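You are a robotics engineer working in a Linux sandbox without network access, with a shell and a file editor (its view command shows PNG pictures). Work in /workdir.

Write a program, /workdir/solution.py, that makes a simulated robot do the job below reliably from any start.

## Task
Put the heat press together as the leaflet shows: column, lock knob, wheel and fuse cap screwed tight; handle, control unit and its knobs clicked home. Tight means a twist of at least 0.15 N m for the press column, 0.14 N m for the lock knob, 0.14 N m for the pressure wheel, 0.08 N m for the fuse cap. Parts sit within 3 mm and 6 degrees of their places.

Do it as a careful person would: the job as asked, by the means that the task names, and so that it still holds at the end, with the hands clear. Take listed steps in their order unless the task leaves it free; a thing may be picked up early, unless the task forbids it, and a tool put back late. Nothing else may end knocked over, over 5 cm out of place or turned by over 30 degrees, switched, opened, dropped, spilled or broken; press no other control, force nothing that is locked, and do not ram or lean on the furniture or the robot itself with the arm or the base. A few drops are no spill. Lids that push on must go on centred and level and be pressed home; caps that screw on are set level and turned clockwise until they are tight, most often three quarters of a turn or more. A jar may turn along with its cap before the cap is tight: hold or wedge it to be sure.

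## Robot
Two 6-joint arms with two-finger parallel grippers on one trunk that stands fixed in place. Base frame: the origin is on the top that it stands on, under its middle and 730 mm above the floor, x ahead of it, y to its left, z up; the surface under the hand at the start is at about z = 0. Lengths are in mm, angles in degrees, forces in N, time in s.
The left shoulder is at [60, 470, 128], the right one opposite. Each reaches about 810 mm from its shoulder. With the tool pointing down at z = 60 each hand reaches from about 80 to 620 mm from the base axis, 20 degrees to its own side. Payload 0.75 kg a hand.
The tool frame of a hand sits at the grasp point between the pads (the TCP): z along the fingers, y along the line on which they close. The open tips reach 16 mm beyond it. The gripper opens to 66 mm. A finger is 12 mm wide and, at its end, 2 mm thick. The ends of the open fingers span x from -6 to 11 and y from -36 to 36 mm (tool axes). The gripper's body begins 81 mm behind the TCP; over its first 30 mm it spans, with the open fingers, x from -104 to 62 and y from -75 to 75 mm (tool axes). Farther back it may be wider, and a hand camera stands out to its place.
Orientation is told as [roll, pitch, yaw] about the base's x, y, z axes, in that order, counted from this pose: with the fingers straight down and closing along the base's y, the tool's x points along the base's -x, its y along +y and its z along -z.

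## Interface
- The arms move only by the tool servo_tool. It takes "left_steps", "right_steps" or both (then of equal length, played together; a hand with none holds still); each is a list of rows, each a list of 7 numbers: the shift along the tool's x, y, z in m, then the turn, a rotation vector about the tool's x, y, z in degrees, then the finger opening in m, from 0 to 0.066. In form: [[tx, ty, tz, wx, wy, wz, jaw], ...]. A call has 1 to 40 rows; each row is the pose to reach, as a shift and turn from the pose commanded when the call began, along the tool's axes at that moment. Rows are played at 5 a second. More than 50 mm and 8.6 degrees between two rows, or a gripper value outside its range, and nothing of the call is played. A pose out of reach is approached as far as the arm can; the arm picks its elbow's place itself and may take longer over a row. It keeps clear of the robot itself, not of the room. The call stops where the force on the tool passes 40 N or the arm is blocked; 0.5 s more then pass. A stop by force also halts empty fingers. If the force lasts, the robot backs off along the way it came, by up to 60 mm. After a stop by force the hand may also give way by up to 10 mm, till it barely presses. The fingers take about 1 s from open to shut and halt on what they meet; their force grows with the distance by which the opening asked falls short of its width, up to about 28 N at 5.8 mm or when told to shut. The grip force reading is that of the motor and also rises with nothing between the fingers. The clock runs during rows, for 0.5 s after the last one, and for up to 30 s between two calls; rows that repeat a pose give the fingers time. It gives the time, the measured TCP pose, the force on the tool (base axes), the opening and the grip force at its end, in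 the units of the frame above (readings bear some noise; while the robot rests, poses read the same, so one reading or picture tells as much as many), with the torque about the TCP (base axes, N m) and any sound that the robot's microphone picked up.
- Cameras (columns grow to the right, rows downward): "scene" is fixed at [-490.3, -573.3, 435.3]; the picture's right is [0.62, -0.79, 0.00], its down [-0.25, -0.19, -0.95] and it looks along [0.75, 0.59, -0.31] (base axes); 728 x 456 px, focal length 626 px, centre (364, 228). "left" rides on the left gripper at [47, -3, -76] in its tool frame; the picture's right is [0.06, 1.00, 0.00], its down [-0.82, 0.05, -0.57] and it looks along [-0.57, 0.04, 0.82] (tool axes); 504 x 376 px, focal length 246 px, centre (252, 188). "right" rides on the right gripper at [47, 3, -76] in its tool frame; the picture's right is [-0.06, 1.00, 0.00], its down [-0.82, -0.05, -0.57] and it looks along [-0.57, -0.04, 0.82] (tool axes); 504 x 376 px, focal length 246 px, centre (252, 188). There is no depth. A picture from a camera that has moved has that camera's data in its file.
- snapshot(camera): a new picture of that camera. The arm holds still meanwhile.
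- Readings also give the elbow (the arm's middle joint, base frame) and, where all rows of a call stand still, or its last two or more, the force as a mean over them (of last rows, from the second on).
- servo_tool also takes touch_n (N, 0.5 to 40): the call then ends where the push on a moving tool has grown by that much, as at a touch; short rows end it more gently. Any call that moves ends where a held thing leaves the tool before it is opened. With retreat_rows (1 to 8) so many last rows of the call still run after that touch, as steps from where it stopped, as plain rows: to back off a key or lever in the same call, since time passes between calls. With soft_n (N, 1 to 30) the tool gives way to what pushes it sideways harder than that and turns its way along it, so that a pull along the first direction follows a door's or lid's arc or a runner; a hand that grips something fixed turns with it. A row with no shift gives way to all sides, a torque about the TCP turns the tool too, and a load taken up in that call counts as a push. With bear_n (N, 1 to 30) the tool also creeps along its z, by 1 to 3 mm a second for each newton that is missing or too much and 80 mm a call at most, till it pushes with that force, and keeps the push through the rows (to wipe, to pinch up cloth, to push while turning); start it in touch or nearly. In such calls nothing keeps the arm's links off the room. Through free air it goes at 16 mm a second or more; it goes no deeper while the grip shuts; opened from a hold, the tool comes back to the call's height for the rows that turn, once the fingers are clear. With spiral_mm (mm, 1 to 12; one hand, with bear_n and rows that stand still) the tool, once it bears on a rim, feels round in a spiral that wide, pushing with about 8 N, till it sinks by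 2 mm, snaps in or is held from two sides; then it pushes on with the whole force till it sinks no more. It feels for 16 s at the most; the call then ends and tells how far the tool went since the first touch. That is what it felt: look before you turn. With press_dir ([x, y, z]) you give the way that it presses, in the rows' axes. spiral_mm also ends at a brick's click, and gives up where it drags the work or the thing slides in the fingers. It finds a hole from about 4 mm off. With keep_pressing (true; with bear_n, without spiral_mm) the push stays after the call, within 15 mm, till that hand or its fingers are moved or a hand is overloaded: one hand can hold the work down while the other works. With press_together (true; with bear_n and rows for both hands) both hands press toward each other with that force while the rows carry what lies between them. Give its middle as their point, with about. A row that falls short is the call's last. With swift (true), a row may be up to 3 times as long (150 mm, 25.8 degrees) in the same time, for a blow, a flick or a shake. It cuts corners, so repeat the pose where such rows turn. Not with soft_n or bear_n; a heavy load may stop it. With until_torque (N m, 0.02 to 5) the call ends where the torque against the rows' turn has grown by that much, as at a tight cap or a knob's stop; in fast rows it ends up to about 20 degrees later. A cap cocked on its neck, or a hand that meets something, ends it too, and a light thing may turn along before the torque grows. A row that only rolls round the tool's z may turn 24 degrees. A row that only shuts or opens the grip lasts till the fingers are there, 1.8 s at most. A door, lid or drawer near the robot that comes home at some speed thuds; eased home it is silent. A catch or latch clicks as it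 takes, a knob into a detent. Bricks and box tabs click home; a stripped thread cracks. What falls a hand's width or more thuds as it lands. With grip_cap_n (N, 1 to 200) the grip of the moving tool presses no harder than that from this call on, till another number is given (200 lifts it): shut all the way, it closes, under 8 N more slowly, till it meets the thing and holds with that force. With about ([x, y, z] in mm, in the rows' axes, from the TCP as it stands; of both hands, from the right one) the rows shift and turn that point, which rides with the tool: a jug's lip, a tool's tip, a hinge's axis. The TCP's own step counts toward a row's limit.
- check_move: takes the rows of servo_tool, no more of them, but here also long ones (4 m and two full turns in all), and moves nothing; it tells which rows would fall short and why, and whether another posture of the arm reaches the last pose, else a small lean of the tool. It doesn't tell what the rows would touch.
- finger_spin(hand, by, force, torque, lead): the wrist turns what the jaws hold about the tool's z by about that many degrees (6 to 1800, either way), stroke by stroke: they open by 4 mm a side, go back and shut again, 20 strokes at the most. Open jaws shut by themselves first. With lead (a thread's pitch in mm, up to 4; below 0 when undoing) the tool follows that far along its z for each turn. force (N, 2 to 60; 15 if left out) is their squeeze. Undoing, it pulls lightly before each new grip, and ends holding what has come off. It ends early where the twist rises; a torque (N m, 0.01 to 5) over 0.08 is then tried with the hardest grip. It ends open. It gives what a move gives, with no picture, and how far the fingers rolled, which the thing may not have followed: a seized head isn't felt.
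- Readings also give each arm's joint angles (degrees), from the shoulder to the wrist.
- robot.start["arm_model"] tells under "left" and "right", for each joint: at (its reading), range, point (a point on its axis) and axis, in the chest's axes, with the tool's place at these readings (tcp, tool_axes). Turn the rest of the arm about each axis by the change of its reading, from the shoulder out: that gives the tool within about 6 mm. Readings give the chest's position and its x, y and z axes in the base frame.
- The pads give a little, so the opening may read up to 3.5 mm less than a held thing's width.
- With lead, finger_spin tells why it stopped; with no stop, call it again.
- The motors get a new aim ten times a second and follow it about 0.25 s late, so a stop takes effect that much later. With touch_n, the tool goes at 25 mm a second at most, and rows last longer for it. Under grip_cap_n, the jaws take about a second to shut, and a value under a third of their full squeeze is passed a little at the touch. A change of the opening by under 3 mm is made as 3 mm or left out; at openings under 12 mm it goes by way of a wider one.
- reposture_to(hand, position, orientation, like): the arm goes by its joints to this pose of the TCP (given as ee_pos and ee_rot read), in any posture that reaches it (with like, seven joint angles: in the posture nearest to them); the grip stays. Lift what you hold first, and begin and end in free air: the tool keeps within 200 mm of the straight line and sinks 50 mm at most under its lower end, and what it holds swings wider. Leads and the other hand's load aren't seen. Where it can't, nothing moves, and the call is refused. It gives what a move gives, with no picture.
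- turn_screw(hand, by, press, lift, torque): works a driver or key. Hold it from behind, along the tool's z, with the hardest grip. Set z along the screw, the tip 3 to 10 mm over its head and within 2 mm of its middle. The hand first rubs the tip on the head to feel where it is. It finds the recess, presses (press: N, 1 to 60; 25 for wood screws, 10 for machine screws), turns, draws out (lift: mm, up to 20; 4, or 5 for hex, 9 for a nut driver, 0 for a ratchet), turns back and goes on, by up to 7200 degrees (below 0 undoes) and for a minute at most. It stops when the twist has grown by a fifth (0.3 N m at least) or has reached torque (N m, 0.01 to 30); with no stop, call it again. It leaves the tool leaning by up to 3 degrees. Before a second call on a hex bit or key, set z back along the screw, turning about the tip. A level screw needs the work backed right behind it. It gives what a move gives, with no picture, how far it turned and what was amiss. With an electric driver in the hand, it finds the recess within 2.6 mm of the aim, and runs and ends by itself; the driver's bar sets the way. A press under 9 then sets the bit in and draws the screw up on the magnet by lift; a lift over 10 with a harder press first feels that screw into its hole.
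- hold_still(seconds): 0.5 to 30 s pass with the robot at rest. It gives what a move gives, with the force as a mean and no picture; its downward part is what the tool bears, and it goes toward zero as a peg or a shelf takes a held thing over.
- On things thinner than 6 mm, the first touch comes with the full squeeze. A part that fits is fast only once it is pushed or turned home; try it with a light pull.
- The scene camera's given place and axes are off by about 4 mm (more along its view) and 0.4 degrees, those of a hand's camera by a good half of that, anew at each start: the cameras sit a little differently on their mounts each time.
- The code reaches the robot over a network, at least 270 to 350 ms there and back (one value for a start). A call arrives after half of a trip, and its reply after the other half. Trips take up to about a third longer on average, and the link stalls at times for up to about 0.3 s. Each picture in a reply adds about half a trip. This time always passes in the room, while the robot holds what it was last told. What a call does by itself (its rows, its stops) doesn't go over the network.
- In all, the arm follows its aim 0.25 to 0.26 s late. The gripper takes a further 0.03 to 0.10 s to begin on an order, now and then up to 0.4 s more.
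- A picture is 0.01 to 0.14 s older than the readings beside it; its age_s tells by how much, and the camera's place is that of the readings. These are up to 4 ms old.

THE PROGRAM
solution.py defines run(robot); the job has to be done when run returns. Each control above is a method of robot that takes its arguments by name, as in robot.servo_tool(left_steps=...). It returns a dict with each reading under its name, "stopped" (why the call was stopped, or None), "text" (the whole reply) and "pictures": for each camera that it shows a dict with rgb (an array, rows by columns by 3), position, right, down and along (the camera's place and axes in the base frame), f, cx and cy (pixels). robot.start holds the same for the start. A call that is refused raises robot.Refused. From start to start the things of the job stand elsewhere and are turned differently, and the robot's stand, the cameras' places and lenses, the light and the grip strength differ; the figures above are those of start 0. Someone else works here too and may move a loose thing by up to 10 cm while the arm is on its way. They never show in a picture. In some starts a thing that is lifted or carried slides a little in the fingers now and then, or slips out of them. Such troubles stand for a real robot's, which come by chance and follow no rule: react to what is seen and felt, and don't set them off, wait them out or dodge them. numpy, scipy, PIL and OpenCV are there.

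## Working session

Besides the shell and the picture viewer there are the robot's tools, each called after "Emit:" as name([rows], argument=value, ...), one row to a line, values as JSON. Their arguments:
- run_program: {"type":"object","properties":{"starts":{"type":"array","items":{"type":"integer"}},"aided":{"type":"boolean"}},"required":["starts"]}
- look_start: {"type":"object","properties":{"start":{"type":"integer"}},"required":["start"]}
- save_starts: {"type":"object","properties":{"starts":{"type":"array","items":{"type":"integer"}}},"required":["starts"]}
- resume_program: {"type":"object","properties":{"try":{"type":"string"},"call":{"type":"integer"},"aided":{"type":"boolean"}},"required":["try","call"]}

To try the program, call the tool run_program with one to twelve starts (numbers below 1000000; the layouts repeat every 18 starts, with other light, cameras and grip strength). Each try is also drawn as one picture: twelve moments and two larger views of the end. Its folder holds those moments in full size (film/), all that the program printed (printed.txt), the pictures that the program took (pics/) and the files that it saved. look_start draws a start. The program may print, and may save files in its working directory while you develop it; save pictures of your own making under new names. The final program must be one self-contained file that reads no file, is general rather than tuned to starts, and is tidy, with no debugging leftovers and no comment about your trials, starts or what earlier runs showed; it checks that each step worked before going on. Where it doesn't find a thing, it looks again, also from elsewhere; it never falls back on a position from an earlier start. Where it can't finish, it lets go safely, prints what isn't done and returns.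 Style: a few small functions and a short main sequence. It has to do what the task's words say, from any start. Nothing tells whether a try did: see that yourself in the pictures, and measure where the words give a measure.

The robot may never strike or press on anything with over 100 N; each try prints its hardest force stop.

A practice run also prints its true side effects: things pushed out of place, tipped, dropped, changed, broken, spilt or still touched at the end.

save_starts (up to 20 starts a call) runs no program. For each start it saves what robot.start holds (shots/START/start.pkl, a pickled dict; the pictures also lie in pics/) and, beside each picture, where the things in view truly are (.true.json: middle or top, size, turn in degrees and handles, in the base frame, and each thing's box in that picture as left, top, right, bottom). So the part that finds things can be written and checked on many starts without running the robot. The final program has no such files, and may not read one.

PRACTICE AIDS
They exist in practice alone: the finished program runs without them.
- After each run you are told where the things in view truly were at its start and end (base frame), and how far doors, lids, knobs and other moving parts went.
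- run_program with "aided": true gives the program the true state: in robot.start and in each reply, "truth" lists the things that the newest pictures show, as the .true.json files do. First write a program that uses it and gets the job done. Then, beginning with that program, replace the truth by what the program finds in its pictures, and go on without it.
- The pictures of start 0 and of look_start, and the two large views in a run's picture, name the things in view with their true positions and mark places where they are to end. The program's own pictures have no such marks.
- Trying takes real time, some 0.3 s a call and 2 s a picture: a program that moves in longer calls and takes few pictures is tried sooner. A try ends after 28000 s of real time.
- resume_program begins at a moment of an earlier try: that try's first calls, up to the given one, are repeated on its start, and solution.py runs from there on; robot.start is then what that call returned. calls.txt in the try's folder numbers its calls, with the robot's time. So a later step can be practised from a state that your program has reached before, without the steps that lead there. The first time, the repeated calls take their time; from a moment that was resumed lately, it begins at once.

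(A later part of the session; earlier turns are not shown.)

```bash
cd /workdir && cat src/d_fit.py src/e_hand.py
```

```text
# ---------------------------------------------------------------- fitting outlines to pictures

def tint(rgb):
    """Log brightness and two hues, which shade hardly changes."""
    rgb = np.asarray(rgb, np.float32)
    total = np.maximum(rgb.sum(-1), 0) + 40
    return np.stack([.35 * np.log(total), 2 * (rgb[..., 0] - rgb[..., 1]) / total,
                     2 * (rgb[..., 2] - rgb[..., 1]) / total], -1)


TINTS = tint(list(COLOURS.values()))


def white_balanced(rgb):
    pixels = rgb[::3, ::3].reshape(-1, 3).astype(float)
    low, high = pixels.min(1), pixels.max(1)
    greys = pixels[(low > 70) & (high < 250) & (low > .68 * high)]
    cast = np.median(greys / greys.mean(1, keepdims=True), 0) if len(greys) > 50 else 1
    return (rgb / cast).astype(np.float32)


class View:
    """A hand camera's picture with the posture in which it was taken."""

    def __init__(self, hand, picture, q):
        self.hand, self.q, self.opening = hand, q, hand.width
        self.image = white_balanced(picture["rgb"])
        self.focal, self.centre = picture["f"], np.array([picture["cx"], picture["cy"]]) - .5
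        self.hidden = self.finger_mask()

    @property
    def tool(self):
        return self.hand.frames(self.q)[-1]

    @property
    def camera(self):
        return self.tool @ self.hand.mount

    def pixels(self, points):
        return self.centre + self.focal * points[..., :2] / np.maximum(points[..., 2:], 1)

    def rays(self, pixels):
        return unit(np.c_[(pixels - self.centre) / self.focal, np.ones(len(pixels))])

    def shows(self, pixels):
        size = np.array(self.hidden.shape[::-1])
        u, v = np.clip(pixels.round(), 0, size - 1).astype(int).T
        return (pixels > 3).all(1) & (pixels < size - 4).all(1) & (self.hidden[v, u] == 0)

    def finger_mask(self):
        blade = [(-.3, 0, 14.3), (9.7, 0, 14.3), (9.7, 1.5, 14.3), (20.5, 26, -40),
                 (-26, 7, -58), (-26, 60, -58), (20, 40, -55)]
        knuckle = [(19, 12, -29), (21, 17, -33), (22, 30, -33), (22, 50, -35), (10, 8, -55),
                   (20, 50, -55)]
        mask = np.zeros(self.image.shape[:2], np.uint8)
        for corners, side in product((blade, knuckle), (1, -1)):
            corners = np.add(corners, (0, self.opening / 2, 0)) * (1, side, 1)
            outline = self.pixels(apply(inverse(self.hand.mount), corners))
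            cv2.fillConvexPoly(mask, cv2.convexHull(outline.round().astype(np.int32)), 1)
        return cv2.dilate(mask, np.ones((7, 7), np.uint8))


def cast_rays(scene, rays):
    """Distance and colour of what each ray meets first; the scene is in the camera's frame."""
    depth, colour = np.full(len(rays), np.inf), np.zeros(len(rays), int)
    for shape, frame in scene:
        eye, along = inverse(frame)[:3, 3], rays @ frame[:3, :3]
        for solid in shape:
            offset = solid.centre - eye
            near = np.flatnonzero(offset @ offset - (along @ offset) ** 2 < solid.radius ** 2)
            slope = along[near] @ solid.normals.T + 1e-12
            cut = (solid.offsets - solid.normals @ eye) / slope
            entry = np.where(slope < 0, cut, -np.inf).max(1)
            hit = (entry < np.where(slope > 0, cut, np.inf).min(1)) & (entry > 0) \
                & (entry < depth[near])
            depth[near[hit]], colour[near[hit]] = entry[hit], list(COLOURS).index(solid.colour)
    return depth, colour


@dataclass
class Outline:
    """Points on a shape's visible edges, their normals in the picture and the step in tint there."""
    points: np.ndarray
    pixels: np.ndarray
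    normals: np.ndarray
    steps: np.ndarray
    border: np.ndarray


def visible_outline(view, shape, frame, others, gap=3):
    edges = np.vstack([solid.edges for solid in shape])
    to_eye = inverse(frame)[:3, 3] - (edges[:, :3] + edges[:, 3:6]) / 2
    first, second = ((edges[:, k:k + 3] * to_eye).sum(1) > 0 for k in (6, 9))
    drawn = (first != second) | (first & second & (edges[:, 12] > 0))
    span = edges[:, 3:6] - edges[:, :3]
    length = norm(np.cross(span, to_eye), axis=1) / (to_eye ** 2).sum(1) * view.focal / gap * drawn
    ends = np.cumsum(length)
    marks = np.arange(.5, ends[-1])
    edge = np.searchsorted(ends, marks)
    points = edges[edge, 3:6] - ((ends[edge] - marks) / length[edge])[:, None] * span[edge]
    seen = apply(frame, points)
    keep = (seen[:, 2] > 15) & view.shows(view.pixels(seen))
    points, seen, edge = points[keep], seen[keep], edge[keep]
    pixels = view.pixels(seen)
    normals = unit(view.pixels(apply(frame, points + 1e-3 * span[edge])) - pixels)[:, ::-1] * (1, -1)
    rays = view.rays(np.vstack([pixels, pixels - .7 * normals, pixels + .7 * normals]))
    depth, colour = (a.reshape(3, -1) for a in cast_rays([(shape, frame), *others], rays))
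    keep = depth[0] > norm(seen, axis=1) - .6
    return Outline(points[keep], pixels[keep], normals[keep],
                   (TINTS[colour[2]] - TINTS[colour[1]])[keep], (colour[1] != colour[2])[keep])


def edge_scores(outline, change):
    """From 0 to 1, how well changes of tint (points x places x 3) match the outline's edges."""
    size = norm(outline.steps, axis=1)[:, None]
    coloured = (change * outline.steps[:, None]).sum(2) / (size ** 2 + 1e-6)
    plain = np.where(outline.border, .7, .35)[:, None] * np.tanh(norm(change, axis=2) / .08)
    return np.where(size > .15, np.tanh(2.5 * np.maximum(coloured, 0)), plain)


def sample(image, pixels):
    return cv2.remap(image, pixels.astype(np.float32), None, cv2.INTER_LINEAR,
                     borderMode=cv2.BORDER_REPLICATE)


def best_slide(view, outline, reach):
    """The shift in the picture that lays the outline best on the edges there."""
    stride = max(reach / 16, 1)
    steps = np.arange(-reach, reach + .1, stride)
    slides = np.stack(np.meshgrid(steps, steps), -1).reshape(-1, 2)
    tints = tint(cv2.GaussianBlur(view.image, (0, 0), .7))
    places, across = outline.pixels[:, None] + slides, outline.normals[:, None] * (.7 + .6 * stride)
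    scores = edge_scores(outline, sample(tints, places + across) - sample(tints, places - across))
    scores = np.where(sample(view.hidden, places) > 0, .2, scores).mean(0)
    return slides[np.argmax(scores * (1 - .15 * (slides ** 2).sum(1) / reach ** 2))]


def nearest_edges(view, outline, reach):
    """For each outline point the best edge across it: its distance in pixels and its score."""
    steps = np.arange(-reach - 1.5, reach + 1.6, .5)
    places = outline.pixels[:, None] + outline.normals[:, None] * steps[:, None]
    along = outline.normals[:, None, ::-1] * (1, -1)
    profile = sum(sample(view.image, places + k * along) for k in (-1, 0, 1)) / 3
    profile = cv2.GaussianBlur(profile, (5, 1), 1)
    contrast, tints = norm(profile[:, 4:] - profile[:, :-4], axis=2), tint(profile)
    before, here, after = contrast[:, :-2], contrast[:, 1:-1], contrast[:, 2:]
    scores = edge_scores(outline, tints[:, 6:] - tints[:, :-6])
    scores *= (here >= before) & (here > after) & (sample(view.hidden, places)[:, 3:-3] == 0)
    peaks = steps[3:-3] + .25 * (before - after) / np.minimum(before - 2 * here + after, -1e-6)
    best = np.arange(len(scores)), np.argmax(scores * np.exp(-.4 * (steps[3:-3] / reach) ** 2), 1)
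    return np.clip(peaks[best], -reach - 1, reach + 1), scores[best]


def pixel_jacobian(view, frame, points, directions):
    """How far the points move in the picture along the directions with a twist of the frame."""
    seen = apply(frame, points)
    slope = np.c_[directions, -(directions * seen[:, :2]).sum(1) / seen[:, 2]]
    slope = (slope * view.focal / seen[:, 2:]) @ frame[:3, :3]
    return np.c_[slope, np.cross(points, slope) * RAD]


@dataclass
class Fit:
    """A fitted pose, what the picture tells about its twist, and the share of edges found."""
    pose: np.ndarray
    information: np.ndarray
    quality: float = 0.
    count: int = 0

    @property
    def good(self):
        return self.quality > .5 and self.count > 14


def fit(view, shape, guess, covariance, others=()):
    """Moves a shape from the guess, as far as the covariance allows, onto the picture's edges."""
    to_camera = inverse(view.camera)
    others = [(other, to_camera @ frame) for other, frame in others]
    start, prior, twist = to_camera @ guess, np.linalg.inv(covariance), np.zeros(6)
    for reach in (None, 8, 5, 3, 2, 1.5):
        frame = start @ from_twist(twist)
        outline = visible_outline(view, shape, frame, others)
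        if len(outline.points) < 8:
            return Fit(guess, np.zeros((6, 6)))
        jacobian = pixel_jacobian(view, frame, outline.points, outline.normals)
        doubt = 1.5 + 2.5 * np.sqrt(((jacobian @ covariance) * jacobian).sum(1).mean())
        if reach is None:
            slide = best_slide(view, outline, min(doubt, 45))
            gaps, scores, reach = outline.normals @ slide, np.ones(len(jacobian)), 100
        else:
            reach = min(reach, np.ceil(doubt))
            gaps, scores = nearest_edges(view, outline, reach)
        step = np.zeros(6)
        for scale in np.maximum(reach * np.array([.6, .4, .25, .2]), .45):
            weights = scores ** 2 / (1 + ((gaps - jacobian @ step) / scale) ** 2) / min(scale, 1) / 2
            information = jacobian.T @ (jacobian * weights[:, None])
            step = np.linalg.solve(information + prior, jacobian.T @ (weights * gaps) - prior @ twist)
        twist = to_twist(from_twist(twist) @ from_twist(step))
    found = ((np.abs(gaps - jacobian @ step) < 1) & (scores > .25))[outline.border]
    return Fit(guess @ from_twist(twist), information, found.sum() / (len(found) + 1), len(found))


# ---------------------------------------------------------------- the hands

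PAD_POINT = np.array([4., 0., 9.])      # where the fingers hold a part, in the tool's frame
# An arm's errors: six joint offsets, then the twists of its shoulder and of its camera's mount.
ERROR_SIGMAS = np.array([.6, .6, .6, 3, 2, 3, 4, 4, 3, .6, .6, .3, 1.6, 1.6, 2.2, .2, .2, .2])
DRIFT_SIGMAS = np.r_[np.zeros(6), .4, .4, .15, np.zeros(9)]     # from one posture to the next
# By how much friction keeps each joint behind its command.
JOINT_LAG = np.array([.15, .4, .2, .18, .3, .25])
JOINT_GIVE = np.array([1.33, .216, .252, 5.4, 1.55, 5.5])       # degrees for a N m


class Trouble(Exception):
    """A step did not go as planned."""


def picture_pose(picture):
    u, _, v = np.linalg.svd(np.column_stack([picture[k] for k in ("right", "down", "along")]))
    return pose(picture["position"], u @ v)


class Hand:
    """One arm, steered by its joints. Poses that it takes and gives are true ones, not readings."""

    def __init__(self, robot, side):
        self.robot, self.side, self.jaw, self.command = robot, side, 66., None
        self.errors, self.heard = np.zeros(18), ""
        self.load, self.grasp = None, None
        self.given_mount = inverse(read_pose(robot.start, side)) \
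            @ picture_pose(robot.start["pictures"][side])
        self.read(robot.start)

    @property
    def mount(self):
        return self.given_mount @ from_twist(self.errors[12:])

    @property
    def footing(self):
        return pose(SHOULDER[self.side]) @ from_twist(self.errors[6:12]) @ pose(-SHOULDER[self.side])

    @property
    def tool(self):
        return self.frames(self.q)[-1]

    def frames(self, q):
        return self.footing @ joint_frames(self.side, q + self.errors[:6])

    def posture(self, tool):
        return joint_angles(self.side, inverse(self.footing) @ tool) - self.errors[:6]

    def error_jacobian(self, q, frame):
        """The twist of a frame that rides on the camera, for a unit of each of the arm's errors."""
        frames, sign, zero = self.frames(q), SIGN[self.side], np.zeros((3, 3))
        camera = frames[-1] @ self.mount
        joints = [sign * frames[k, :3, 2] if k in (0, 3, 5) else frames[k, :3, 1] for k in range(6)]
        axes = np.vstack([joints, zero, np.eye(3), zero, camera[:3, :3].T])
        pivots = np.vstack([frames[:6, :3, 3], [frames[0, :3, 3]] * 6, [camera[:3, 3]] * 6])
        slides = np.vstack([zero, zero, np.eye(3), zero, camera[:3, :3].T, zero])
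        slides += np.cross(axes, frame[:3, 3] - pivots) * RAD
        return np.c_[slides @ frame[:3, :3], axes @ frame[:3, :3]].T

    def read(self, reply):
        self.q = joint_angles(self.side, read_pose(reply, self.side))
        self.width = reply[self.side + "_width"]
        self.force = np.array(reply[self.side + "_wrist_force"])
        self.torque = np.array(reply[self.side + "_torque"])
        self.heard += reply["text"]

    def look(self):
        picture = self.robot.snapshot(camera=self.side)["pictures"][self.side]
        self.q = joint_angles(self.side, picture_pose(picture) @ inverse(self.given_mount))
        return View(self, picture, self.q)

    def levers(self, q, point):
        """How far a point of the tool moves for a degree of each joint."""
        frame = pose(apply(self.frames(q)[-1], point))
        return self.error_jacobian(q, frame)[:3, :6].T

    def give(self, q, point):
        """How far the joints give under a newton that pulls a point of the tool down."""
        return -JOINT_GIVE * self.levers(q, point)[:, 2] / RAD / 1000

    def aim(self, q, motion):
        """The command under which the joints come to rest at q, moving in the given directions."""
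        upper, fore = np.sin((q[1] + UPPER_ARM_BEND) * RAD), np.sin((q[1] + q[2]) * RAD)
        sag = np.array([0, 1.1 * upper + .65 * fore, .42 * fore, 0, 0, 0])
        if self.load:
            sag += self.load.weight * self.give(q, PAD_POINT)
        return q - sag + (JOINT_LAG + .5 * np.abs(sag)) * np.sign(motion)

    def take_command(self):
        """Makes the commanded pose known by commanding the present one anew."""
        self.command = self.aim(self.q, 0)
        tool = joint_frames(self.side, self.command)[-1]
        angles = Rotation.from_matrix((tool @ TOOL_DOWN)[:3, :3]).as_euler("xyz", degrees=True)
        self.read(self.robot.reposture_to(hand=self.side, position=tool[:3, 3].tolist(),
                                          orientation=angles.tolist()))

    def play(self, commands, **options):
        """Plays joint commands, split into rows that are short enough. Tells why it stopped."""
        rows = [self.command]
        for command in commands:
            rows += self.between(rows[-1], command, 48) or [command]
        for first in range(1, len(rows), 40):
            back = inverse(joint_frames(self.side, self.command)[-1])
            twists = [to_twist(back @ joint_frames(self.side, q)[-1]) for q in rows[first:first + 40]]
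            steps = [np.r_[t[:3] / 1000, t[3:], self.jaw / 1000].tolist() for t in twists]
            reply = self.robot.servo_tool(**{self.side + "_steps": steps}, **options)
            self.read(reply)
            if reply["stopped"] or "out of reach" in reply["text"]:
                self.take_command()
                return reply["stopped"] or "out of reach"
            self.command = rows[first + len(steps) - 1]
        played(self, rows)  #D
        return None

    def follow(self, postures, rest=3):
        """Moves through the postures, first taking up each joint's friction."""
        path = np.array([self.q, *postures])
        motions = np.diff(path, axis=0) * (np.ptp(path, axis=0) > .03)
        commands = [self.aim(q, motion) for q, motion in zip(path, [motions[0], *motions])]
        return self.play(commands + commands[-1:] * rest)

    def line(self, tool, pace=10.):
        """Moves the tool in a straight line, by pace mm a row."""
        start = self.tool
        twist = to_twist(inverse(start) @ tool)
        count = int(max(norm(twist[:3]) / pace, norm(twist[3:]) / 7)) + 1
        return self.follow([self.posture(start @ from_twist(twist * k / count))
                            for k in range(1, count + 1)])

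    def between(self, start, goal, pace=42.):
        """Postures a row apart that turn all joints evenly from the start to the goal."""
        frames = [joint_frames(self.side, q)[-1] for q in np.linspace(start, goal, 5)]
        steps = 4 * np.array([to_twist(inverse(a) @ b) for a, b in zip(frames, frames[1:])])
        degrees = pace / (2.2 if np.array_equal(start[:5], goal[:5]) else 5.8)
        count = max(norm(steps[:, :3], axis=1).max() / pace, norm(steps[:, 3:], axis=1).max() / degrees)
        return list(np.linspace(start, goal, int(np.ceil(count)) + 1)[1:])

    def lowered(self, q, depth):
        """The posture in which the shoulder alone has taken the tool down by so much."""
        return q - np.eye(6)[1] * depth / self.levers(q, PAD_POINT)[1, 2]

    def dip(self, depth):
        """Lowers the tool by the shoulder alone, with 10 N at most; the other joints stay as they are."""
        goal, most = self.lowered(self.q, depth), 10 * self.give(self.q, PAD_POINT)[1]
        self.follow(np.linspace(self.q, goal, 3 + int(abs(depth) / 2))[1:], rest=2)
        for _ in range(3):
            short = (goal - self.q)[1] * np.sign(depth)
            more = min(short, most - (self.command - self.aim(self.q, depth))[1] * np.sign(depth))
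            if more > .12:
                self.play([self.command + np.eye(6)[1] * more * np.sign(depth)] * 3)

    def settle(self, target, point, tolerance):
        """Nudges the wrist till a dip would bring a point of the tool down on the target."""
        for _ in range(8):
            levers = self.levers(self.q, point)
            slant = (np.eye(3) - np.outer(UP, levers[1] / levers[1, 2]))[:, :2]
            levers, miss = levers @ slant, (apply(self.tool, point) - target) @ slant
            settling(miss, _, tolerance)  #D
            if norm(miss) < tolerance:
                return
            if norm(miss) > 3:
                self.line(shift(*-miss) @ self.tool)
                continue
            eager = levers * np.array([.002, 0, .002, 1, 1, 0])[:, None]
            motion = eager @ np.linalg.solve(levers.T @ eager + .01 * np.eye(2), -miss)
            motion *= np.abs(motion) * norm(levers, axis=1) > .15
            goal = self.q + motion
            if self.play([self.aim(goal, motion)] * 4 + [self.aim(goal, 0)]):
                return

    def hover(self, tool, height, point, tolerance):
        """Goes to where a dip by about the height will bring the tool to this pose."""
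        above = self.frames(self.lowered(self.posture(tool), -height))[-1]
        miss = apply(above, point) - apply(self.tool, point)
        if max(norm(miss[:2]) / 3, abs(miss[2]) / 3, norm(rotation_vector(inverse(above) @ self.tool))) > 1:
            self.line(above, pace=5)
        if (sunk := (above - self.tool)[2, 3]) > 3:
            self.dip(-sunk)
        self.settle(apply(tool, point), point, tolerance)

    def push(self, point, forces):
        """Presses a point of the tool straight down, harder and harder till something snaps."""
        start, give = self.q, self.give(self.q, point)
        for force in forces:
            if "snap" in self.heard or (self.frames(start)[-1] - self.tool)[2, 3] > 6:
                break
            goal = self.aim(start, give.round(3)) + force * give
            stopped = self.play([*np.linspace(self.command, goal, 4)[1:], goal, goal])
            P("   push", force, self.force, (self.tool - self.frames(start)[-1])[:3, 3])  #D
            if stopped:
                break
        self.play(np.linspace(self.command, self.aim(self.q, 0), 5)[1:])

    def set_jaw(self, opening, **options):
        self.jaw = float(np.clip(opening, 0, 66))
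        self.play([self.aim(self.q, 0)] * 5, **options)
```

```bash
cd /workdir && cat src/f_scene.py src/g_plan.py
```

```text
# ---------------------------------------------------------------- where things are

SIGHT_SIGMAS = (.25, .25, .4, .2, .2, .15)


class Scene:
    """The parts' poses and the arms' errors, kept together in one Kalman filter."""

    def __init__(self, robot):
        self.hands = [Hand(robot, side) for side in SIGN]
        self.poses, self.fixtures, self.in_stand, self.fitted = {}, [], set(), [BASE]
        self.slots = {hand: 18 * k + np.arange(18) for k, hand in enumerate(self.hands)}
        self.slots.update({part: 36 + 6 * k + np.arange(6) for k, part in enumerate(PARTS)})
        self.covariance = np.diag(np.r_[ERROR_SIGMAS, ERROR_SIGMAS, np.zeros(6 * len(PARTS))] ** 2)

    def shape(self, part):
        return part.shape + list(part.stand) * (part in self.in_stand)

    def placed(self, but=None):
        return [(self.shape(part), frame) for part, frame in self.poses.items() if part is not but]

    def loosen(self, thing, covariance):
        self.covariance[np.ix_(self.slots[thing], self.slots[thing])] += covariance

    def put(self, part, frame, sigmas):
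        """Takes a part to be at a pose, whatever was known of it before."""
        self.poses[part] = frame
        self.covariance[self.slots[part]] = self.covariance[:, self.slots[part]] = 0
        self.loosen(part, spread(sigmas, frame))

    def shake(self, parts, pivot, sigmas):
        """Allows for the parts having slid and turned about the pivot as one."""
        effect = np.zeros((len(self.covariance), 3))
        for part in parts:
            frame = self.poses[part]
            moves = np.vstack([np.eye(6)[:2], np.r_[np.cross(UP, frame[:3, 3] - pivot) * RAD, UP]])
            effect[self.slots[part]] = (moves @ np.kron(np.eye(2), frame[:3, :3])).T * sigmas
        self.covariance += effect @ effect.T

    def disturb(self):
        """After a touch the press may have slid on the table, and its arm swung on the column."""
        self.shake(self.fitted, self.poses[BASE][:3, 3], (1.5, 1.5, .7))
        if ARM in self.fitted:
            swinging = [part for part in (HEAD, SPRING, ARM, WHEEL, ROD, GRIP) if part in self.fitted]
            self.shake(swinging, self.poses[COLUMN][:3, 3], (.2, .2, 2))
            self.shake([HEAD], self.poses[HEAD][:3, 3], (.3, .3, 3))

    def seat(self, part):
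        """Where a part belongs, going by where the parts that carry it are now."""
        frame = self.poses[part.carrier] @ part.seat
        place, along = frame[:3, 3], frame[:3, 0]
        if part is ARM:
            column, post = (apply(self.poses[each], each.top - 15 * UP) for each in (COLUMN, HEAD))
            place, along = np.r_[(column + post)[:2] / 2, place[2]], column - post
        return pose(place) @ turn(z=heading(along))

    def miss(self, part):
        """The twist from a part's seat to where it is."""
        frame = inverse(self.seat(part)) @ self.poses[part]
        spin = turn(z=-heading(frame[:3, 0])) if part.turns > 4 else \
            max(part.spins, key=lambda spin: np.trace(frame @ spin))
        return to_twist(frame @ spin)

    def correct(self, jacobian, doubt, guess, result):
        """Spreads what a fit found over all that is estimated."""
        gain = np.linalg.solve(doubt, jacobian @ self.covariance).T
        step = gain @ to_twist(inverse(guess) @ result.pose)
        left = np.linalg.inv(np.linalg.inv(doubt) + result.information)
        self.covariance -= gain @ (doubt - left) @ gain.T
        self.covariance = (self.covariance + self.covariance.T) / 2
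        for hand in self.hands:
            hand.errors = hand.errors + step[self.slots[hand]]
        for part, frame in self.poses.items():
            self.poses[part] = frame @ from_twist(step[self.slots[part]])

    def sight_fingers(self, view):
        """Fixes the camera's place on the gripper from where the picture shows the fingertips."""
        hand, tool = view.hand, view.tool
        view.hidden[:] = 1
        view.hidden[90:240, 70:-70] = 0
        jacobian = np.zeros((6, len(self.covariance)))
        jacobian[:, self.slots[hand][12:]] = -hand.error_jacobian(view.q, tool)[:, 12:]
        doubt = jacobian @ self.covariance @ jacobian.T + spread((.3, .3, .4, .2, .2, .2))
        result = fit(view, [finger(side, view.opening) for side in (1, -1)], tool, doubt)
        if result.quality > .6:
            self.correct(jacobian, doubt, tool, result)
        view.hidden = view.finger_mask()
        return result.quality > .6

    def sight(self, view, part):
        """Looks for a part near where it should be and, if it is there, learns from that."""
        hand, guess = view.hand, self.poses[part]
        jacobian = np.zeros((6, len(self.covariance)))
        jacobian[:, self.slots[part]] = np.eye(6)
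        jacobian[:, self.slots[hand]] = -hand.error_jacobian(view.q, guess)
        eye = (inverse(guess) @ view.camera)[:3, 3]
        depth = np.r_[eye * norm(eye) * .6 / (view.focal * part.size[0]), 0, 0, 0]
        doubt = jacobian @ self.covariance @ jacobian.T + spread(SIGHT_SIGMAS) + np.outer(depth, depth)
        others = self.placed(but=part) + self.fixtures
        if hand.load:
            others.append((hand.load.shape, view.tool @ hand.grasp))
        result = fit(view, self.shape(part), guess, doubt, others)
        if result.good:
            self.correct(jacobian, doubt, guess, result)
        seen(self, view, part, guess, result)  #D
        return result.good


# ---------------------------------------------------------------- keeping clear

BLOCKED = 1000.
MARGINS, MARGIN_COSTS = (1, 3, 7), np.array([BLOCKED, 5, 1.5])
ROBOT_FEET = [drum("black", 110, 0, 700)] + [
    drum("black", diameter, 0, height, at[:2])
    for at in SHOULDER.values() for diameter, height in ((220, 25), (130, 150))]
PARKED = {side: shift(300, -580 * sign, 260) @ turn(z=-20 * sign) @ TOOL_DOWN
          for side, sign in SIGN.items()}


class Relief:
    """How high things stand on each cell of 2 mm, and within a few margins round it."""

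    def __init__(self, scene, but=None):
        self.heights = np.zeros((900, 550), np.float32)
        hulls = [apply(frame, solid.corners)
                 for shape, frame in [*scene.placed(but), *scene.fixtures, (ROBOT_FEET, np.eye(4))]
                 for solid in shape]
        for hull in sorted(hulls, key=lambda hull: hull[:, 2].max()):
            cv2.fillConvexPoly(self.heights, cv2.convexHull(self.cells(hull)), hull[:, 2].max())
        self.layers = np.array([
            cv2.dilate(self.heights, cv2.getStructuringElement(cv2.MORPH_ELLIPSE, (2 * k + 1,) * 2))
            for k in MARGINS])

    @staticmethod
    def cells(points):
        return np.clip((points[:, :2] + (200, 900)) / 2, 0, (549, 899)).round().astype(np.int32)

    def under(self, points):
        x, y = self.cells(points).T
        return self.heights[y, x]

    def cost(self, points):
        """Nothing for points in the open, BLOCKED and more if any is in or next to a thing."""
        x, y = self.cells(points).T
        inside = (self.layers[:, y, x] > points[:, 2]).sum(1)
        return MARGIN_COSTS @ ((inside > 0) + inside / 20)


def lattice(xs, ys, zs):
    return np.array(list(product(xs, ys, zs)), float)


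GRIPPER_BODY = np.vstack([
    lattice(np.linspace(-30, 30, 5), np.linspace(-76, 76, 11), (-78, -95, -112)),
    lattice(np.linspace(-108, -40, 6), np.linspace(-26, 26, 5), (-76, -100, -140)),
    lattice((36, 52, 68), (-20, 0, 20), (-64, -85, -105)),
    lattice((-38, 0, 38), (-38, 0, 38), (-130, -160, -190, -220))])


def hand_points(opening):
    """Points all over the hand, in the tool's frame."""
    x, y, z = lattice(np.linspace(0, 1, 5), (0, .5, 1), (0, .08, .17, .3, .45, .6, .8, 1)).T
    blade = np.c_[-3 - 23 * z + x * (14 + 38 * z), opening / 2 + 7 * z + y * (2 + 28 * z), 15 - 78 * z]
    return np.vstack([blade, blade * (1, -1, 1), GRIPPER_BODY])


def swing(scene, hand, tool):
    """Swings the hand to a pose, with the arm raised on the way as far as things call for."""
    relief, goal, points = Relief(scene), hand.posture(tool), hand_points(max(hand.width, hand.jaw))
    if not within_range(goal):
        raise Trouble(f"the {hand.side} hand cannot get there")
    if hand.load:
        points = np.vstack([points, apply(hand.grasp, hand.load.corners)])

    def route(first, second):
        stops = [hand.q, hand.q - first * np.eye(6)[1], goal - second * np.eye(6)[1], goal]
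        return list(zip(stops, stops[1:]))

    def risk(lifts):
        swept = [apply(hand.frames(q)[-1], points) for leg in route(*lifts) for q in hand.between(*leg, 15)]
        return sum(relief.cost(each) + .05 * relief.cost(each - 15 * UP) for each in swept)

    best = np.inf, (0, 0)
    for lifts in sorted(product((0, 4, 9, 16, 26, 38), repeat=2), key=sum):
        if 2 * sum(lifts) < best[0]:
            best = min(best, (risk(lifts) + 2 * sum(lifts), lifts))
    if best[0] > 300: P("   travel risk", best)  #D
    scene.loosen(hand, np.diag(DRIFT_SIGMAS ** 2))
    if hand.follow([q for leg in route(*best[1]) for q in hand.between(*leg)] or [goal]):
        raise Trouble(f"the {hand.side} hand was stopped on its way")


def park(scene, hand):
    if norm((hand.tool - PARKED[hand.side])[:3, 3]) > 50:
        swing(scene, hand, PARKED[hand.side])


def travel(scene, hand, tool):
    """Takes one hand to a pose, once the other is out of its way."""
    park(scene, next(other for other in scene.hands if other is not hand))
    swing(scene, hand, tool)


# ---------------------------------------------------------------- choosing grasps and views

DETOUR_COST = 70.


@dataclass(order=True)
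class Plan:
    """A hand, a part's pose in its tool frame, and the part's poses where it is taken and left."""
    cost: float
    hand: Hand = field(compare=False)
    grasp: np.ndarray = field(compare=False)
    source: np.ndarray = field(compare=False)
    goal: np.ndarray = field(compare=False, default=None)


def grasp_of(hold, lean, side=0):
    """A part's pose in the frame of a tool that grips it so high up and leans from its axis."""
    return inverse(shift(z=hold) @ turn(z=side) @ turn(y=-lean) @ TOOL_DOWN @ pose(-PAD_POINT))


def grasps(part, leans):
    sides = (0, 90) if part is HEAD else (0, 180) if part.turns == 1 else (0,)
    return [grasp_of(part.hold + 2 * abs(np.sin(lean * RAD)), lean, side)
            for side, lean in product(sides, leans)]


def headroom(part, frame):
    """How far the hand must rise from its grip to be clear of a part."""
    return apply(frame, part.corners)[:, 2].max() - apply(frame, part.hold * UP)[2] + 25


def stance_cost(hand, relief, tool, points, rise):
    """How awkward it is for the hand to come down to a pose from so far above it."""
    if tool[2, 2] > .1 or abs(tool[2, 1]) > .45 or not comfortable(low := hand.posture(tool)):
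        return np.inf
    high = hand.posture(shift(z=rise) @ tool)
    if not comfortable(high) or np.abs(high - low).max() > 60:
        return np.inf
    return (relief.cost(apply(tool, points)) + angle_between(tool[:3, 2], -UP) / 2
            + 100 * abs(tool[2, 1]) + abs(low[3]) / 8 + abs(low[5]) / 30 + max(55 - high[2], 0) / 2)


def stances(scene, relief, part, frame, rise=0):
    """For each hand and grasp, the best way round to handle a part at this pose."""
    points, rise = hand_points(part.opening), max(rise, headroom(part, frame))
    return [min(Plan(stance_cost(hand, relief, frame @ spin @ inverse(grasp), points, rise),
                     hand, grasp, frame @ spin) for spin in part.spins)
            for hand in scene.hands for grasp in grasps(part, range(-80, 81, 10))]


def link(takes, leaves, care):
    """The best move between two poses, from their stances; care weighs the second one."""
    return min(Plan(take.cost + care * leave.cost, take.hand, take.grasp, take.source, leave.source)
               for take, leave in zip(takes, leaves))


def resting_places(relief, part):
    """Free level places for a part, those first that are nearest to both arms."""
    footprint = lattice(*(np.linspace(-reach, reach, int(reach)) for reach in part.size[:2] / 2 + 12), [0])
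    spots = sorted(lattice(range(100, 480, 15), range(-330, 331, 15), [0]),
                   key=lambda spot: max(norm(spot - at) for at in SHOULDER.values()))
    for yaw in range(0, 360 // part.turns, 30):
        taken = []
        for spot in spots:
            if len(taken) < 4 and all(norm(spot - other) > 70 for other in taken):
                ground = relief.under(apply(pose(spot) @ turn(z=yaw), footprint))
                if np.ptp(ground) < 1 and ground[0] < 15:
                    taken.append(spot)
                    yield pose(spot + ground[0] * UP) @ turn(z=yaw)


def plan_move(scene, part):
    """The next move of a part, and whether that ends at its seat rather than at a change of grip."""
    relief = Relief(scene, but=part)
    takes = stances(scene, relief, part, scene.poses[part])
    fits = stances(scene, relief, part, shift(z=part.rest) @ scene.seat(part), part.entry - part.rest + 18)
    best = direct = link(takes, fits, 2)
    if direct.cost > DETOUR_COST + 40:
        for place in resting_places(relief, part):
            rests = stances(scene, relief, part, place)
            detour = link(takes, rests, 1)
            detour.cost += link(rests, fits, 2).cost + DETOUR_COST
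            best = min(best, detour)
    if best.cost > BLOCKED:
        raise Trouble(f"neither hand can take the {part.name} to its place")
    return best, best is direct


def plan_strokes(scene, part):
    """The hand, grasp and run of headings that allow the longest clockwise stroke on a part."""
    plans, relief, points = [], Relief(scene, but=part), hand_points(part.opening)
    axis = pose(scene.seat(part)[:3, 3])
    for hand, grasp in product(scene.hands, grasps(part, range(0, 50, 10))):
        headings = heading(axis[:3, 3] - SHOULDER[hand.side]) + np.arange(161, -162, -7)
        for free, run in groupby(headings, lambda angle: BLOCKED > stance_cost(
                hand, relief, axis @ turn(z=angle) @ inverse(grasp), points, headroom(part, axis))):
            run = list(run)
            plans.append((free * len(run) / (20 + angle_between(grasp[:3, 2], -UP)), hand, grasp, run))
    merit, *plan = max(plans, key=lambda plan: plan[0])
    if not merit:
        raise Trouble(f"neither hand can turn the {part.name}")
    return plan


def viewpoints(scene, hands, target, distance):
    """Stances from which a hand's camera sees the target from different sides, the handiest first."""
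    plans, relief, points = [], Relief(scene), hand_points(66)
    sight_line = rotation((0, -17, 0))[:, 2]
    for hand, lean, spin in product(hands, (0, 20, 40, 55), range(-150, 151, 30)):
        tool = (pose(target) @ turn(z=heading(target - SHOULDER[hand.side])) @ turn(y=-lean)
                @ turn(z=spin) @ TOOL_DOWN @ pose(-hand.mount[:3, 3] - distance * sight_line))
        cost = stance_cost(hand, relief, tool, points, 0) + relief.cost(apply(tool, points) - 15 * UP)
        plans.append(Plan(cost + np.abs(hand.posture(tool) - hand.q).sum() / 12, hand, None, tool))
    used = []
    for plan in sorted(plans):
        along = plan.source[:3, :3] @ sight_line
        if plan.cost < BLOCKED and all(angle_between(along, other) > 20 for other in used):
            used.append(along)
            yield plan.hand, plan.source
```

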